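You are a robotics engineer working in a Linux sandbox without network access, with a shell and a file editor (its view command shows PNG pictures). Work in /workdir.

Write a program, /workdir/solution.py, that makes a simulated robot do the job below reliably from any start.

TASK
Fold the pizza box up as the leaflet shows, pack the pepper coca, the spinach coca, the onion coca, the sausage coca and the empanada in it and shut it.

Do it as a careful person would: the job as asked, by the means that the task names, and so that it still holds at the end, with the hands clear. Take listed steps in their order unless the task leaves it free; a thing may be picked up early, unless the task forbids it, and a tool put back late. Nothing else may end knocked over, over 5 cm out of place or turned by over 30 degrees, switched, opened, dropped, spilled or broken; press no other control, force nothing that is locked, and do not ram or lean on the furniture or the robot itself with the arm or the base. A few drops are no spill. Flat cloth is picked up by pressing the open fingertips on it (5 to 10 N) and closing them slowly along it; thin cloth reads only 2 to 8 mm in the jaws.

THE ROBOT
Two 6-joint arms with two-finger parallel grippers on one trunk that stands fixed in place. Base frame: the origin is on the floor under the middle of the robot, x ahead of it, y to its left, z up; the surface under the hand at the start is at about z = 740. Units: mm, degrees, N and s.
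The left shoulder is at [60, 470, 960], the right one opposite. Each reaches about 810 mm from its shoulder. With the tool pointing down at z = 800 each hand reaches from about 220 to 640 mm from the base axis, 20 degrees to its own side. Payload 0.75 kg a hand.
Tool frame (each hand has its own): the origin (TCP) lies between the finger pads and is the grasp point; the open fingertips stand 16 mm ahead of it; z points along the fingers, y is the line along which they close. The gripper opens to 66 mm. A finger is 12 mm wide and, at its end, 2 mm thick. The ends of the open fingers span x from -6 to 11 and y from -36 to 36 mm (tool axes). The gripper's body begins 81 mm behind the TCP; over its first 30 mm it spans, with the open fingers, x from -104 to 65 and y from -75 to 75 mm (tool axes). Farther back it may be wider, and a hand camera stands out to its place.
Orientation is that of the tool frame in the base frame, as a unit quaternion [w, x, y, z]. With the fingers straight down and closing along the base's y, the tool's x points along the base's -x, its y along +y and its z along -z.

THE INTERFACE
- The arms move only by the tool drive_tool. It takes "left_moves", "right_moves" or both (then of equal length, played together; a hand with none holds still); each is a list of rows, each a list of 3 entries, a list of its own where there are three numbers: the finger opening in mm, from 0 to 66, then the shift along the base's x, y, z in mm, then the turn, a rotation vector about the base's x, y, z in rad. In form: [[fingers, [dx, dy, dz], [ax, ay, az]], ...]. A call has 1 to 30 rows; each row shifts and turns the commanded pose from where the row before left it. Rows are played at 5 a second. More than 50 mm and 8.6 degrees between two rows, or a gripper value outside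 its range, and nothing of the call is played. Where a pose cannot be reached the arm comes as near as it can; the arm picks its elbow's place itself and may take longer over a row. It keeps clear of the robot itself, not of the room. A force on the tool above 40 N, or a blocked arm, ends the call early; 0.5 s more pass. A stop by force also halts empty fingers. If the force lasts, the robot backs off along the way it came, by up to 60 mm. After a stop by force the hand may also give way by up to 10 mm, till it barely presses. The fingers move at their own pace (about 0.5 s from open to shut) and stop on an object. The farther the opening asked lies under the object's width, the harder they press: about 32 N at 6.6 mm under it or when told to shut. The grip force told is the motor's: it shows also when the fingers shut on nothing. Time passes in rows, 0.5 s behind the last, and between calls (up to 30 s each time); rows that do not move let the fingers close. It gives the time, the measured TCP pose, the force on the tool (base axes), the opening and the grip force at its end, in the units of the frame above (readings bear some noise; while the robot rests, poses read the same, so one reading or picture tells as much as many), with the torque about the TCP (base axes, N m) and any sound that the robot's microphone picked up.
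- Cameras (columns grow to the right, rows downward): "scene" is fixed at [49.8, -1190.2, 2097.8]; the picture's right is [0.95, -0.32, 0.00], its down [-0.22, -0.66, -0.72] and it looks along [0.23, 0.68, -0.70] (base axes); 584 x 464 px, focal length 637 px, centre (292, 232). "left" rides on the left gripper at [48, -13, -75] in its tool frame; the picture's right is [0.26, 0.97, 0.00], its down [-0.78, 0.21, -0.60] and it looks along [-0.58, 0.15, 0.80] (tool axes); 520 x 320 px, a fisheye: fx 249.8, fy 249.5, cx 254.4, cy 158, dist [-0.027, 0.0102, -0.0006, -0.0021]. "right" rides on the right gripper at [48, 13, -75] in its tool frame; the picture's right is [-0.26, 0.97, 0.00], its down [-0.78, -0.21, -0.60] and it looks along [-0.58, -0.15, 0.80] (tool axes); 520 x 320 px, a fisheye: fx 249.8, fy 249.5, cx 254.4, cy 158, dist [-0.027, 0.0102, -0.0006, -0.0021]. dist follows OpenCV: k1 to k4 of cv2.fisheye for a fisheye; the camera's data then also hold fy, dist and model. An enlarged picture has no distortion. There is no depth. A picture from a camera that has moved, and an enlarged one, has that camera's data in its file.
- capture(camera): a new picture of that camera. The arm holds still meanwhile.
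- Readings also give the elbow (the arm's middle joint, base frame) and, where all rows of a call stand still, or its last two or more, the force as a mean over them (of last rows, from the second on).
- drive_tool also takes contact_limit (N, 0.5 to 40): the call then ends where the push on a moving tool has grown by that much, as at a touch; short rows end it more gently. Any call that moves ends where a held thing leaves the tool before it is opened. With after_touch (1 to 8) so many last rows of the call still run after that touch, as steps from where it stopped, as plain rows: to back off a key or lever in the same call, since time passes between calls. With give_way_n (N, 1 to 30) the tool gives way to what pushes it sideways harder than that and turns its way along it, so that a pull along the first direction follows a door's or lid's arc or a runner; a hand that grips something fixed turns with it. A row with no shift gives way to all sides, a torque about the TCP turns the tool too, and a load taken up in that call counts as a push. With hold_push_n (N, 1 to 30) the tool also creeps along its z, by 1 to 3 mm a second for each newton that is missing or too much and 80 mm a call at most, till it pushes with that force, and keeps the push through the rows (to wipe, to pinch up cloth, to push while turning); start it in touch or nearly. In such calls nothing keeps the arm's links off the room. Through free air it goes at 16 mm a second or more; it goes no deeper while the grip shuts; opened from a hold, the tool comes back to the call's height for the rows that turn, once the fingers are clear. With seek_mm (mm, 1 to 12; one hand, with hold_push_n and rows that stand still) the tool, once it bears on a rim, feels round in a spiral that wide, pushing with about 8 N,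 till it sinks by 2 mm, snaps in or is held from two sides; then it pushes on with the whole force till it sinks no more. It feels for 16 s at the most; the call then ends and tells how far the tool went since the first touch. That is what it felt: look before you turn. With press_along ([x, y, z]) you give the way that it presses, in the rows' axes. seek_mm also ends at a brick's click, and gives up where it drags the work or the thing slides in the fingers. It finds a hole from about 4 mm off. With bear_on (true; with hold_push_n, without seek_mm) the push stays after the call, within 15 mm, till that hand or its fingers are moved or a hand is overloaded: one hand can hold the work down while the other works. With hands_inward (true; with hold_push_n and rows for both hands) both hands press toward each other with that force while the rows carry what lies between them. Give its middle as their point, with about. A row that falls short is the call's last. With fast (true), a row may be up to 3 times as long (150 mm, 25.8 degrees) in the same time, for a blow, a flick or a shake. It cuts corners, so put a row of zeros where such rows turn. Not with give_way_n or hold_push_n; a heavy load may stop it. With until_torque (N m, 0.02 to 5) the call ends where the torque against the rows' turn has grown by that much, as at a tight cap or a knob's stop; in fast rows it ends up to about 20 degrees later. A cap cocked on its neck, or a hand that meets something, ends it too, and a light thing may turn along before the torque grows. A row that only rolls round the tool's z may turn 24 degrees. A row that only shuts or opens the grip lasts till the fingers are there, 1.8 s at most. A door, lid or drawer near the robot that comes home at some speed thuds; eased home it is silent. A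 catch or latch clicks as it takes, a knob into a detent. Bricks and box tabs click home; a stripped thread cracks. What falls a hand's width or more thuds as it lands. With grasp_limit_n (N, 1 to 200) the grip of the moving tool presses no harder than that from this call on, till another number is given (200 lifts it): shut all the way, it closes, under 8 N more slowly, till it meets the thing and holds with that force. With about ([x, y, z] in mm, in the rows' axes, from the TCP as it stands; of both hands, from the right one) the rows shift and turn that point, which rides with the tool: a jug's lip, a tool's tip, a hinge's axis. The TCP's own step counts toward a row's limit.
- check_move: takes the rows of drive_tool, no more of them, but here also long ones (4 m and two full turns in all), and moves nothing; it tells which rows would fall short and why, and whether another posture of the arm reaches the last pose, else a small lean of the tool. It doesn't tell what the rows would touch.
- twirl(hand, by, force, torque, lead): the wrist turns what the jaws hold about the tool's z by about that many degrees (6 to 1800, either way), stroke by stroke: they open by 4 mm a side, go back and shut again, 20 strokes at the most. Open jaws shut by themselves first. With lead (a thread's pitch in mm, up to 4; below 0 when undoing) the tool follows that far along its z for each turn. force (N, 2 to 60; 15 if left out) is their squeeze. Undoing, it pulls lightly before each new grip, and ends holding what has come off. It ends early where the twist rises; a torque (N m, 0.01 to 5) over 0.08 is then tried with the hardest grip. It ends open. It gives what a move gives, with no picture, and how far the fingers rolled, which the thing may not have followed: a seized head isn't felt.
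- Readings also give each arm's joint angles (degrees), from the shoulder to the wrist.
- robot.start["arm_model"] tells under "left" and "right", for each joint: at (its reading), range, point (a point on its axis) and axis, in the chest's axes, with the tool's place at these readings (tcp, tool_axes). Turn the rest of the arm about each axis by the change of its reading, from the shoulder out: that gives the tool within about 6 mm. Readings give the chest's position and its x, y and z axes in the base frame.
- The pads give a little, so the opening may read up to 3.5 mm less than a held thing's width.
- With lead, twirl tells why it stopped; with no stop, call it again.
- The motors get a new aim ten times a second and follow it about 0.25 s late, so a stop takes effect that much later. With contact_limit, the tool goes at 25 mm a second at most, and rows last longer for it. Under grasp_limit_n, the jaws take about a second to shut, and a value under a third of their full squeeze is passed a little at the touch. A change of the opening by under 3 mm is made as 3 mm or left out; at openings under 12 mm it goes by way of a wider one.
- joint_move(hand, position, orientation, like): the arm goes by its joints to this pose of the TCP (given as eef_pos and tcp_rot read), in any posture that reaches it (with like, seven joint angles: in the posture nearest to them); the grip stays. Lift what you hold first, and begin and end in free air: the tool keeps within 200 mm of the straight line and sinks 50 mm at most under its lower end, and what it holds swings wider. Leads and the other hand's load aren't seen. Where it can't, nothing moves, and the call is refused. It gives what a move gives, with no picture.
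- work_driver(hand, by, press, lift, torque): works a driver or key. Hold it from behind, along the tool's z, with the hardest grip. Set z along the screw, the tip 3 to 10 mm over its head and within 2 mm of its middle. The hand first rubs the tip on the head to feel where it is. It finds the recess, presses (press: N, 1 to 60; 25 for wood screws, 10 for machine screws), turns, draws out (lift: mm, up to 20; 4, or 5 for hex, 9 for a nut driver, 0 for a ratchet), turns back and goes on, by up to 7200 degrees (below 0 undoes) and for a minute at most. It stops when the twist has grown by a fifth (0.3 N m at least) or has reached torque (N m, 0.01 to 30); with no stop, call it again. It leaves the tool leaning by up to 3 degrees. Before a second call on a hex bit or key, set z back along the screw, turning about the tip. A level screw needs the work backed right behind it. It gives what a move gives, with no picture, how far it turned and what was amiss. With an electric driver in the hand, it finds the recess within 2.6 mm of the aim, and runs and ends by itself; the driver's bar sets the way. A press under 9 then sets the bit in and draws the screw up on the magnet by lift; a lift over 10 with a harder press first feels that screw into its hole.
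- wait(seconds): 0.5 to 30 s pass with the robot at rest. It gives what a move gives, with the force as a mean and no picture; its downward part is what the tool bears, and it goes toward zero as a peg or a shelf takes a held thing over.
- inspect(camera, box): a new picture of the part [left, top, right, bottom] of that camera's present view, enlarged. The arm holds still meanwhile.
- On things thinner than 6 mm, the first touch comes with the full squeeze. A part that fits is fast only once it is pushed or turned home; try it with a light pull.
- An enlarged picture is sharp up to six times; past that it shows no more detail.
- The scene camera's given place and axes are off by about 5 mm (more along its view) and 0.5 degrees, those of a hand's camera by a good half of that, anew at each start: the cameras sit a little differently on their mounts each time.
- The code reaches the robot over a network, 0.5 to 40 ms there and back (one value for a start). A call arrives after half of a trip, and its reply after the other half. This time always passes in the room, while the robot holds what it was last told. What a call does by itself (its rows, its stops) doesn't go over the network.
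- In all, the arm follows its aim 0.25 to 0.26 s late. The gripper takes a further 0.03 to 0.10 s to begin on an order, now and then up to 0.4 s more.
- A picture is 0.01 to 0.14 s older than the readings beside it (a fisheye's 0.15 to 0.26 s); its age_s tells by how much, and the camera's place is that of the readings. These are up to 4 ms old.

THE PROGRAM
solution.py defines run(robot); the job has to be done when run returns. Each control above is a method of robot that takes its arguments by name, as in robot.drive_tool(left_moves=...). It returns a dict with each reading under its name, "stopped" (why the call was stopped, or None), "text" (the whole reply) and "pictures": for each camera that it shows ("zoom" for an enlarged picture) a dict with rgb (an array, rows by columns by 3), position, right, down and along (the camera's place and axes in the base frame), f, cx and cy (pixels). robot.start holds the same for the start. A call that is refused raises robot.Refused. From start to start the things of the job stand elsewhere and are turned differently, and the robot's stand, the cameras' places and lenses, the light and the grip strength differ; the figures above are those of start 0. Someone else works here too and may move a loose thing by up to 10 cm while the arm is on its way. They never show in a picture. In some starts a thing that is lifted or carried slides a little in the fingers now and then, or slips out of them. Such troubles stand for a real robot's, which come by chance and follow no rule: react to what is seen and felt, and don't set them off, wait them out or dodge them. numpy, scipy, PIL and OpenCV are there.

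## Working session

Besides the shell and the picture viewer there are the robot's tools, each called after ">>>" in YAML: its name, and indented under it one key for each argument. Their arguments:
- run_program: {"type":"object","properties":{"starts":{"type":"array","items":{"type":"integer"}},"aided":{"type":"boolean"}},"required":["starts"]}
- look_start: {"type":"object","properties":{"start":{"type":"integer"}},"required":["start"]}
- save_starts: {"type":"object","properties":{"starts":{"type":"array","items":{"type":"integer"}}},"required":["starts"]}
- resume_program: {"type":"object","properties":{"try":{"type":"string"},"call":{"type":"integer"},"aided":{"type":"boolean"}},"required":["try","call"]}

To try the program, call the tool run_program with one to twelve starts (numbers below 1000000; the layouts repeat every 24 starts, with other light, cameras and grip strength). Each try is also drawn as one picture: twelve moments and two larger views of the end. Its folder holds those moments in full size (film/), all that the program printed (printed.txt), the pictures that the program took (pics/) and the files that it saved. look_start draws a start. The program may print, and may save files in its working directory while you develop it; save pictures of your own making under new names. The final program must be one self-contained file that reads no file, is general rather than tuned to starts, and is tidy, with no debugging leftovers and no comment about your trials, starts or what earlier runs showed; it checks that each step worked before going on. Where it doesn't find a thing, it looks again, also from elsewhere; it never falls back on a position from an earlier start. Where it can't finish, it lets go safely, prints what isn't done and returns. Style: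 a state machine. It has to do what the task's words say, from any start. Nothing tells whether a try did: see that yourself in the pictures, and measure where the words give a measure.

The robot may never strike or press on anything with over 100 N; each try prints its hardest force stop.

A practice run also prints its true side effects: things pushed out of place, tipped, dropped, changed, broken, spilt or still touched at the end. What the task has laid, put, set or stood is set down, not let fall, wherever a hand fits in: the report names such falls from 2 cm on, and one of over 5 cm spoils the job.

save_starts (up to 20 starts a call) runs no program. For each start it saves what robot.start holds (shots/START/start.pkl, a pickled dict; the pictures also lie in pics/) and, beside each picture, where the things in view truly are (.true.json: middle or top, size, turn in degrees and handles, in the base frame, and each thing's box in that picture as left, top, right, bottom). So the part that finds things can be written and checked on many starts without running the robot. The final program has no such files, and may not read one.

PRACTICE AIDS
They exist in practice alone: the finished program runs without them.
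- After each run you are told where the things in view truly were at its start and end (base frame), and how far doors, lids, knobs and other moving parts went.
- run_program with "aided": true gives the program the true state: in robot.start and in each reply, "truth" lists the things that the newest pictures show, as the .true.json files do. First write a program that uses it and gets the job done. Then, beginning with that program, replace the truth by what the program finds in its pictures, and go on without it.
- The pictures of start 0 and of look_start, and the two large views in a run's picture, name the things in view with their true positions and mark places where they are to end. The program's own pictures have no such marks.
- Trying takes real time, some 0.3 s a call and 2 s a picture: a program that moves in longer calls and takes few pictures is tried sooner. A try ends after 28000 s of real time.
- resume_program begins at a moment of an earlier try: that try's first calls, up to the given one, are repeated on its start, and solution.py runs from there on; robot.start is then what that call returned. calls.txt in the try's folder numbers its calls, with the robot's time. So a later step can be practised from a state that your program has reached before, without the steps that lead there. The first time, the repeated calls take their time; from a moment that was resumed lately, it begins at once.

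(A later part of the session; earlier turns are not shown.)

```bash
cd /workdir && wc -l src/*.py && cat src/a_math.py src/b_card.py src/c_arm.py
```

```text
   146 src/a_math.py
   157 src/b_card.py
   248 src/c_arm.py
   370 src/d_vision.py
   140 src/e_room.py
   120 src/e_z_food.py
   200 src/f_rig.py
   532 src/g_skills.py
   154 src/h_front.py
   182 src/i_lid.py
   164 src/i_pack.py
   318 src/z_job.py
  2731 total
"""Folds a pizza box from its flat blank, packs five pastries in it and shuts it.

The hand cameras keep track of the box's place and of the angle of each crease, and of how far the arms
truly are from their readings. A state machine picks each next step from what they see.
Units: mm, degrees, N. Poses are 4 x 4 matrices.
"""
import copy
import re
from collections import Counter, namedtuple
from contextlib import suppress
from functools import cached_property, lru_cache
from itertools import islice, product

import cv2
import numpy as np
from scipy import ndimage
from scipy.spatial import cKDTree
from scipy.spatial.transform import Rotation

X, Y, Z = np.eye(3)
NO_FORCE = np.zeros(3)
TABLE = 740.0
FINGERTIP = 16.0
STAND_EDGE = 170.0  # the robot's stand overhangs the table up to this x


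class Stopped(Exception):
    """A move ended early."""


class Stuck(Exception):
    """The job cannot go on."""


# ---------------------------------------------------------------- geometry

def sin(degrees):
    return np.sin(np.radians(degrees))


def cos(degrees):
    return np.cos(np.radians(degrees))


def bearing(y, x):
    return np.degrees(np.arctan2(y, x))


def wrapped(degrees):
    return (degrees + 180) % 360 - 180


def length(v):
    return np.linalg.norm(v, axis=-1)


def unit(v):
    v = np.asarray(v, float)
    return v / (length(v)[..., None] + 1e-12)


def capped(v, most):
    return v * min(1, most / (length(v) + 1e-9))


def turn(axis, degrees=1.0):
    return cv2.Rodrigues(np.radians(degrees) * np.asarray(axis, float))[0]


def pose(place=(0, 0, 0), rotation=np.eye(3)):
    T = np.eye(4)
    T[:3, :3], T[:3, 3] = rotation, place
    return T


def planar(places, z=TABLE):
    """The poses of things that lie at (x, y, yaw)."""
    x, y, yaw = np.moveaxis(np.asarray(places, float), -1, 0)
    T = np.tile(np.eye(4), np.shape(x) + (1, 1))
    T[..., 0, 0], T[..., 0, 1], T[..., 1, 0], T[..., 1, 1] = cos(yaw), -sin(yaw), sin(yaw), cos(yaw)
    T[..., 0, 3], T[..., 1, 3], T[..., 2, 3] = x, y, z
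    return T


def inverse(T):
    return np.linalg.inv(T)


def placed(T, points):
    """Points, or one point, carried by a pose or by each of many."""
    points = np.asarray(points, float)
    origin = T[..., :3, 3] if points.ndim == 1 else T[..., None, :3, 3]
    return points @ np.swapaxes(T[..., :3, :3], -1, -2) + origin


def difference(a, b):
    """The shift and the turn (a rotation vector in degrees) that take pose b to pose a."""
    return np.r_[a[:3, 3] - b[:3, 3], np.degrees(Rotation.from_matrix(a[:3, :3] @ b[:3, :3].T).as_rotvec())]


def nudged(T, change):
    return pose(T[:3, 3] + change[:3], turn(change[3:]) @ T[:3, :3])


def shifted(T, shift):
    return pose(T[:3, 3] + shift, T[:3, :3])


def backed(T, distance):
    """A tool pose drawn back along its fingers."""
    return shifted(T, -distance * T[:3, 2])


def swing(point, axis, degrees):
    R = turn(axis, degrees)
    return pose(point - R @ point, R)


def lean(toward, degrees):
    """Straight down, tipped toward a level direction."""
    return unit(toward) * sin(degrees) - Z * cos(degrees)


def attitude(along, closing):
    """The tool's rotation with the fingers along one direction and closing along another."""
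    z = unit(along)
    y = unit(closing - z * (closing @ z))
    return np.c_[np.cross(y, z), y, z]


def leaning(toward, degrees):
    """The tool's rotation with the fingers tipped one way and closing across it; their tips then grip best."""
    return attitude(lean(toward, degrees), np.cross(Z, toward))


def tip_at(point, R, y=0.0, x=2.5):
    """The tool's pose that puts the spot (x, y) of its fingertips' plane at a point."""
    return pose(point - R @ [x, y, FINGERTIP], R)


def grid(*axes):
    return np.stack(np.meshgrid(*axes, indexing="ij"), -1).reshape(-1, len(axes)).astype(float)


def rectangle(long, wide):
    return np.array([(1, 1, 0), (-1, 1, 0), (-1, -1, 0), (1, -1, 0)]) * [long / 2, wide / 2, 0]


# ---------------------------------------------------------------- the box
# Its frame: the origin on the table under the middle of the base, u across the box, v from the front to
# the lid. Each panel is given as it lies in the flat blank, with a point of its crease and the way out.

Panel = namedtuple("Panel", "parent crease out outline")
THICKNESS = 3.0
WALL = 51.2
SIDES = ("right side", "left side")
FRONT_EARS = ("right front ear", "left front ear")
BACK_EARS = ("right back ear", "left back ear")
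WINGS = ("right lid wing", "left lid wing")
FRONT_CHAIN = ("front wall", "wall top", "inner wall")
FLAP = "lid flap"
LID_CHAIN = ("back wall", "lid")


def blank_panels():
    def strip(parent, v0, v1, half0, half1):
        outline = np.array([(half0, v0), (half1, v1), (-half1, v1), (-half0, v0)])
        return Panel(parent, Y * v0, Y * np.sign(v1 - v0), outline)

    panels = {
        "base": strip(None, -91.5, 91.5, 101.5, 101.5),
        "front wall": strip("base", -91.5, -142.7, 102, 102),
        "wall top": strip("front wall", -142.7, -149.2, 98, 98),
        "inner wall": strip("wall top", -149.2, -199.8, 98, 95),
        "back wall": strip("base", 91.5, 142.7, 102, 102),
        "lid": strip("back wall", 142.7, 315.6, 97, 97),
        FLAP: strip("lid", 315.6, 357.6, 92, 80)}
    side = np.array([(101.5, -88.2), (152.7, -88.2), (152.7, 88.2), (101.5, 88.2)])
    ear = np.array([(104.5, 88.2), (150.9, 88.2), (150.9, 127), (141, 146.8), (104.5, 146.8)])
    wing = np.array([(97, 149), (108, 152), (116, 159), (124, 169), (132, 182), (139, 196), (139, 292.5), (97, 308)])
    for k, u in enumerate((1, -1)):
        panels[SIDES[k]] = Panel("base", X * u * 101.5, X * u, side * [u, 1])
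        panels[WINGS[k]] = Panel("lid", np.array([u * 97, 245, 0.0]), X * u, wing * [u, 1])
        for names, v in ((FRONT_EARS, -1), (BACK_EARS, 1)):
            panels[names[k]] = Panel(SIDES[k], np.array([u * 101.5, v * 88.2, 0]), Y * v, ear * [u, v])
    return panels


PANELS = blank_panels()
CREASES = list(PANELS)[1:]
SLOTS = [np.array([(37, -87), (74, -87), (74, -83), (37, -83)]) * [u, 1.0] for u in (1, -1)]
TABS = [np.array([(38.5, -202.4), (71.5, -202.4), (71.5, -199), (38.5, -199)]) * [u, 1.0] for u in (1, -1)]


def panel_poses(angles):
    """For each panel the pose that takes it from the flat blank's middle plane to where it is folded."""
    poses = {"base": pose(Z * THICKNESS / 2)}
    for name in CREASES:
        panel = PANELS[name]
        poses[name] = poses[panel.parent] @ swing(panel.crease, np.cross(panel.out, Z), angles.get(name, 0))
    return poses


def hangs_on(name, crease):
    return name is not None and (name == crease or hangs_on(PANELS[name].parent, crease))


def filled(outline, spacing=8):
    """Points all over a flat panel."""
    corners = outline.astype(np.float32)
    inner = [p for p in grid(*map(np.arange, corners.min(0), corners.max(0), (spacing, spacing)))
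             if cv2.pointPolygonTest(corners, tuple(p), False) > 0]
    rim = [np.linspace(a, b, int(length(a - b) / 5) + 2) for a, b in zip(outline, np.roll(outline, 1, 0))]
    return np.pad(np.vstack(inner + rim), ((0, 0), (0, 1)))


PANEL_POINTS = {name: filled(panel.outline) for name, panel in PANELS.items()}


def card_points(angles, but=()):
    return np.vstack([placed(T, PANEL_POINTS[name]) for name, T in panel_poses(angles).items() if name not in but])


def card_corners(angles):
    return np.vstack([placed(T, np.pad(PANELS[name].outline, ((0, 0), (0, 1))))
                      for name, T in panel_poses(angles).items()])


def springback(bent):
    """Where a crease comes to rest after it was bent this far."""
    return np.maximum(0.63 * bent - 10.5, 0)


class Solid:
    """The box as slabs with white faces and brown cut edges, to tell which edges a camera can see."""
    BROWN, WHITE = 0, 1
    MOST_FACES = 10

    def __init__(self):
        slabs = [(name, panel.outline, THICKNESS / 2, False) for name, panel in PANELS.items()]
        slabs += [("inner wall", tab, THICKNESS / 2, False) for tab in TABS]
        slabs += [("base", slot, THICKNESS / 2 + 0.05, True) for slot in SLOTS]
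        self.owners = [list(PANELS).index(slab[0]) for slab in slabs]
        self.planes = np.tile([0, 0, 1, -1e4], (len(slabs), self.MOST_FACES, 1))
        self.colours = np.zeros(self.planes.shape[:2], int)
        samples = []
        for k, (name, outline, half, is_hole) in enumerate(slabs):
            self.planes[k, :2] = [0, 0, 1, -half], [0, 0, -1, -half]
            self.colours[k, :2] = self.BROWN if is_hole else self.WHITE
            corners = np.pad(outline, ((0, 0), (0, 1)))
            for face, (a, b) in enumerate(zip(corners, np.roll(corners, 1, 0)), 2):
                normal = unit(np.cross(b - a, Z))
                normal *= np.sign(normal @ (a - corners.mean(0)))
                self.planes[k, face] = np.r_[normal, -normal @ a]
                creased = not is_hole and self.is_crease(name, a, b)
                self.colours[k, face] = self.WHITE if creased else self.BROWN
                count = int(length(b - a) / 6) + 1
                for share, z in product((np.arange(count) + 0.5) / count, (half,) if is_hole else (half, -half)):
                    samples.append((a + (b - a) * share + Z * z, unit(b - a), self.owners[k], 1.5 if creased else 0.25))
        self.points, self.tangents, self.panels, self.doubt = map(np.array, zip(*samples))
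        self.turns_with = np.array([[hangs_on(name, crease) for crease in CREASES] for name in PANELS])

    @staticmethod
    def is_crease(name, a, b):
        return any(abs((np.array([a, b]) - panel.crease) @ panel.out).max() < 0.1
                   for other, panel in PANELS.items() if name in (other, panel.parent))

    def cast(self, poses, origin, rays):
        """The colour that each ray meets, and how far away."""
        planes = (self.planes @ inverse(poses[self.owners])).astype(np.float32)
        height = planes[..., :3] @ origin.astype(np.float32) + planes[..., 3]
        slope = (rays.astype(np.float32) @ planes[..., :3].reshape(-1, 3).T).reshape((len(rays),) + height.shape)
        slope[slope == 0] = 1e-9
        reach = -height / slope
        entry = np.where(slope < 0, reach, 0)
        near, far = entry.max(2), np.where(slope > 0, reach, 1e6).min(2)
        near[(near >= far) | (near <= 0)] = 1e6
        each, slab = np.arange(len(rays)), near.argmin(1)
        depth = near[each, slab]
        return np.where(depth < 1e6, self.colours[slab, entry[each, slab].argmax(1)], self.BROWN), depth

    def edges(self, angles, origin, pixel, among=slice(None)):
        """The visible borders of white card: points, directions away from the white, and which samples."""
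        poses = np.array(list(panel_poses(angles).values()))
        index = np.arange(len(self.points))[among]
        T = poses[self.panels[index]]
        points = np.einsum("nij,nj->ni", T[:, :3, :3], self.points[index]) + T[:, :3, 3]
        rays = unit(points - origin)
        across = np.cross(rays, np.einsum("nij,nj->ni", T[:, :3, :3], self.tangents[index]))
        keep = (self.cast(poses, origin, rays)[1] > length(points - origin) - 0.8) & (length(across) > 0.3)
        index, points, rays, across = index[keep], points[keep], rays[keep], unit(across[keep])
        before, after = (self.cast(poses, origin, rays + across * pixel * side)[0] for side in (-0.6, 0.6))
        keep = before + after == self.WHITE
        return points[keep], (across * (before - after)[:, None])[keep], index[keep]

    @staticmethod
    def crease_axes(angles):
        poses = panel_poses(angles)
        return (np.array([placed(poses[name], PANELS[name].crease) for name in CREASES]),
                np.array([poses[name][:3, :3] @ np.cross(PANELS[name].out, Z) for name in CREASES]))


SOLID = Solid()


# ---------------------------------------------------------------- the arms

UPPER_ARM, FOREARM, HAND, ELBOW_CRANK = 305.86, 300.0, 199.7, 11.236
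WRIST_REACH = 592.0
JOINT_FRICTION = np.array([0.1, 0.68, 0.3, 0.2, 0.28, 0.2])
JOINT_STIFFNESS = np.array([900, 5000, 4000, 200, 1300, 180.0])
OPEN = 66.0
DOWN = np.diag([-1.0, 1.0, -1.0])

Step = namedtuple("Step", "pose width force", defaults=(None, None, None))
Drive = namedtuple("Drive", "command aim lag width force")
STILL = Step()
RELAX = Step(force=NO_FORCE)


def block_points(*spans, spacing=14):
    points = grid(*[np.linspace(a, b, int((b - a) / spacing) + 2) for a, b in spans])
    return points[((points == points.min(0)) | (points == points.max(0))).any(1)]


@lru_cache
def finger_points(width, side):
    """One wedge-shaped finger, in the tool's frame."""
    points = []
    for depth in np.linspace(0, 97, 14):
        taper = min(depth, 60) * 0.36
        for x, y in product(np.linspace(-4 - taper, 8 + taper, 4), (max(0, depth - 25) * 0.1, 2 + taper)):
            points.append((x, side * (width / 2 + y), FINGERTIP - depth))
    return np.array(points)


HAND_BLOCKS = [block_points((-22, 22), (-75, 75), (-111, -81)), block_points((36, 62), (-25, 25), (-88, -63)),
               block_points((-104, -40), (-21, 21), (-150, -95)), block_points((-35, 33), (-28, 28), (-215, -81))]
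FOREARM_POINTS = np.array([(along, 32 * cos(a), 32 * sin(a)) for along in range(0, 320, 24) for a in range(0, 360, 45)])
HAND_CORNERS = np.vstack([grid((-22, 22), (-75, 75), (-111, -81)), grid((-104, -40), (-21, 21), (-150, -95)),
                          grid((62,), (-25, 25), (-88, -63)), grid((0,), (0,), (-215,))])
FINGER_CORNERS = np.vstack([grid((2.5,), (-35, 35), (FINGERTIP,)), grid((-15, 19), (-46, 46), (-14,)),
                            grid((-26, 30), (-57, 57), (-44,))])


def hand_parts(T, width):
    return [placed(T, part) for part in (finger_points(width, 1), finger_points(width, -1), *HAND_BLOCKS)]


class Linkage:
    """The kinematics of one arm: yaw, shoulder and elbow, then a roll, pitch, roll wrist."""

    def __init__(self, shoulder):
        self.shoulder = np.array(shoulder, float)

    def forward(self, q):
        """The tool's pose, and the points and axes of the joints."""
        upper = turn(Z, q[0]) @ turn(Y, q[1] + ELBOW_CRANK)
        fore = upper @ turn(Y, q[2] - ELBOW_CRANK)
        rolled = fore @ turn(Z, q[3])
        R = rolled @ turn(Y, q[4]) @ turn(Z, q[5])
        elbow = self.shoulder + UPPER_ARM * upper[:, 2]
        wrist = elbow + FOREARM * fore[:, 2]
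        return (pose(wrist + HAND * R[:, 2], R), np.array([self.shoulder, self.shoulder, elbow, wrist, wrist, wrist]),
                np.array([Z, upper[:, 1], upper[:, 1], fore[:, 2], rolled[:, 1], R[:, 2]]))

    def pose(self, q):
        return self.forward(q)[0]

    def tip_jacobian(self, q):
        """The fingertips' shift for each radian of each joint."""
        T, points, axes = self.forward(q)
        return np.cross(axes, placed(T, Z * FINGERTIP) - points).T

    def joints(self, T, least_bend=0.0):
        """The joint angles for a pose, or for each of many. Out of reach, the elbow is as straight as it may be."""
        wrist = T[..., :3, 3] - HAND * T[..., :3, 2] - self.shoulder
        out, up = length(wrist[..., :2]), wrist[..., 2]
        stretch = (out ** 2 + up ** 2 - UPPER_ARM ** 2 - FOREARM ** 2) / (2 * UPPER_ARM * FOREARM)
        bend = np.degrees(np.arccos(np.clip(stretch, -1, cos(least_bend))))
        yaw = bearing(wrist[..., 1], wrist[..., 0])
        tilt = bearing(out, up) - bearing(FOREARM * sin(bend), UPPER_ARM + FOREARM * cos(bend))
        c, s, cy, sy = (v[..., None] for v in (cos(tilt + bend), sin(tilt + bend), cos(yaw), sin(yaw)))
        ahead, y = cy * T[..., 0, :3] + sy * T[..., 1, :3], cy * T[..., 1, :3] - sy * T[..., 0, :3]
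        x, z = c * ahead - s * T[..., 2, :3], s * ahead + c * T[..., 2, :3]
        pitch = np.degrees(np.arccos(np.clip(z[..., 2], -1, 1)))
        return np.stack([yaw, tilt - ELBOW_CRANK, bend + ELBOW_CRANK, bearing(y[..., 2], x[..., 2]), pitch,
                         bearing(z[..., 1], -z[..., 0])], -1)

    def joints_near(self, T, near):
        q = self.joints(T, 13)
        both = near + wrapped(np.array([q, q * [1, 1, 1, 1, -1, 1] + [0, 0, 0, 180, 0, 180]]) - near)
        return both[abs(both - near).sum(1).argmin()]

    def parts(self, T, width):
        """Points on the fingers, the hand and the forearm, for a pose or for each of many."""
        q = self.joints(T)
        heading, tilt = planar(q[..., :1] * Z)[..., :3, :3], q[..., 1:2] + ELBOW_CRANK
        elbow = self.shoulder + UPPER_ARM * (heading[..., 0] * sin(tilt) + Z * cos(tilt))
        along = unit(placed(T, -HAND * Z) - elbow)
        axes = np.stack([along, heading[..., 1], np.cross(along, heading[..., 1])], -2)
        return hand_parts(T, width) + [elbow[..., None, :] + FOREARM_POINTS @ axes]


class Arm:
    """One soft arm. Poses given to it are true ones: it allows for its offsets, friction and give."""

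    def __init__(self, rig, name):
        self.rig, self.name = rig, name
        self.side = 1 if name == "left" else -1
        self.linkage = Linkage((60, 470 * self.side, 960))
        self.parking = pose((290, 450 * self.side, 990), DOWN)
        self.usual_joints = np.array([-45 * self.side, 25, 85, 0, 65, 0])
        self.drive = Drive(self.read_pose(), self.read_joints(), np.zeros(6), self.width, NO_FORCE)
        self.bias = np.zeros(6)
        self.fixed_lag = None
        self.holding = False

    def reading(self, what):
        return self.rig.reply[f"{self.name}_{what}"]

    def read_pose(self):
        return pose(self.reading("eef_pos"), Rotation.from_quat(np.roll(self.reading("tcp_rot"), -1)).as_matrix())

    def read_joints(self):
        return self.linkage.joints(self.read_pose())

    @property
    def width(self):
        return float(np.clip(self.reading("width"), 0, OPEN))

    @property
    def felt(self):
        return np.array(self.reading("contact_force"))

    def true(self, q):
        return self.rig.tracker.true_joints(self, q)

    def motor(self, q):
        return self.rig.tracker.motor_joints(self, q)

    @property
    def pose(self):
        return self.linkage.pose(self.true(self.read_joints()))

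    @property
    def aim(self):
        return self.linkage.pose(self.true(self.drive.aim))

    @property
    def other(self):
        return self.rig.arms[self is self.rig.arms[0]]

    def outward(self, point):
        return unit((point - self.linkage.shoulder) * [1, 1, 0])

    def natural(self, point, tipped=0.0):
        """The rotation in which the arm reaches for a point with its wrist unrolled."""
        return leaning(self.outward(point), tipped)

    def cloud(self, paths, width=OPEN):
        """The room that the arm takes along a path of poses, or along each of many."""
        points = np.concatenate(self.linkage.parts(np.asarray(paths), width), -2)
        return points.reshape(points.shape[:-3] + (-1, 3))

    def ease(self, paths):
        """How far the joints stay from their limits along each path of poses; below 0 it cannot be played."""
        q = self.motor(self.linkage.joints(paths))
        rolls = abs(np.unwrap(q[..., [3, 5]], period=360, axis=-2)).max(-1)
        return np.min([(67 - q[..., 1]) / 5, (q[..., 2] - 27) / 18, (150 - q[..., 2]) / 8, (q[..., 4] - 14) / 8,
                       (120 - q[..., 4]) / 5, (165 - rolls) / 10], axis=(0, -1))

    def miss(self):
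        """How far the fingertips are from where they should be."""
        return placed(self.aim, Z * FINGERTIP) - placed(self.pose, Z * FINGERTIP)

    def force_to_arrive(self, axes=3, most=14.0):
        """The push that makes up for that miss; with two axes, only its level part."""
        J = self.linkage.tip_jacobian(self.read_joints())[:axes]
        give = np.radians(J / JOINT_STIFFNESS) @ J.T + 0.15 * np.eye(axes)
        force = self.drive.force.copy()
        force[:axes] = capped(force[:axes] + 0.85 * np.linalg.solve(give, self.miss()[:axes]), most)
        return force

    def push_for(self, reading, most=34.0):
        """The downward push that brings the force read to about so much."""
        lacking = np.sqrt(max(reading ** 2 - self.felt[:2] @ self.felt[:2], 100)) - self.felt[2]
        return -Z * np.clip(-self.drive.force[2] + np.clip(0.8 * lacking, -8, 12), 0, most)

    def fix_lag(self, start, end):
        """Keep the allowance for friction steady through a move in touch, so that the push does not jump."""
        self.fixed_lag = 0.85 * np.clip(wrapped(self.linkage.joints(end) - self.linkage.joints(start)), -1, 1)

    def plan(self, steps, pace, spin):
        """The drive's state after each row on the way through these steps."""
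        _, q, lag, width, force = self.drive
        here, states = self.aim, []
        for step in steps:
            goal = here if step.pose is None else step.pose
            push = force if step.force is None else step.force
            width = width if step.width is None else float(np.clip(step.width, 0, OPEN))
            way = difference(goal, here)
            count = int(np.ceil(max(length(way[:3]) / pace, length(way[3:]) / spin, length(push - force) / 5, 1) - 1e-6))
            for share in np.arange(1, count + 1) / count:
                last, q = q, self.motor(self.linkage.joints_near(nudged(here, way * share), self.true(q)))
                lag = np.clip(lag + (q - last) / 0.06, -1, 1) if self.fixed_lag is None else self.fixed_lag
                now = force + (push - force) * share
                lead = JOINT_FRICTION * lag + now @ self.linkage.tip_jacobian(q) / JOINT_STIFFNESS
                states.append(Drive(nudged(self.linkage.pose(q + lead), self.bias), q, lag, width, now))
            here, force = goal, push
        return states

    def learn_bias(self):
        """In free air: take in how far from its command the arm has come to rest."""
        q = self.read_joints()
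        rest = self.linkage.pose(q + JOINT_FRICTION * self.drive.lag)
        self.drive, self.bias = self.drive._replace(aim=q), difference(self.drive.command, rest)
        if length(self.bias[3:]) > 6:
            self.drive, self.bias = self.drive._replace(command=rest), np.zeros(6)

    def take_stop(self):
        """After a stop the command lies where the tool has got to."""
        here = self.read_pose()
        self.drive = Drive(here, self.linkage.joints(nudged(here, -self.bias)), np.zeros(6), self.drive.width, NO_FORCE)
        self.fixed_lag = None

    def take_shortfall(self):
        lead = difference(self.drive.command, self.linkage.pose(self.drive.aim))
        self.drive = self.drive._replace(command=nudged(self.read_pose(), lead), aim=self.read_joints())

    def within_reach(self, T):
        """A pose, drawn in toward the shoulder as far as it takes."""
        wrist = placed(T, -HAND * Z) - self.linkage.shoulder
        beyond = length(wrist[:2]) - np.sqrt(max(WRIST_REACH ** 2 - wrist[2] ** 2, 0))
        return shifted(T, -max(beyond, 0) * unit(wrist * [1, 1, 0]))

    def route(self, goal, width=None, height=0.0):
        """Steps that rise, cross over while the joints turn the way their ranges allow, and come down."""
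        start = self.aim
        q0, q1 = self.true(self.drive.aim), self.linkage.joints(goal)
        level = max(start[2, 3], goal[2, 3], height)
        shares = np.linspace(0, 1, int(abs(q1 - q0).max() / 20) + 2)[0 if level > start[2, 3] + 3 else 1:]
        places = [np.r_[start[:2, 3] + (goal - start)[:2, 3] * share, level] for share in shares]
        poses = [pose(place, self.linkage.pose(q0 + (q1 - q0) * share)[:3, :3]) for place, share in zip(places, shares)]
        return [Step(self.within_reach(T), width if share else None) for T, share in zip(poses, shares)] + [Step(goal, width)]

    def move(self, *steps, **options):
        self.rig.move({self: steps}, **options)

    def glide(self, *steps, pace=45):
        self.move(*steps, pace=pace, spin=8, free=True)
```

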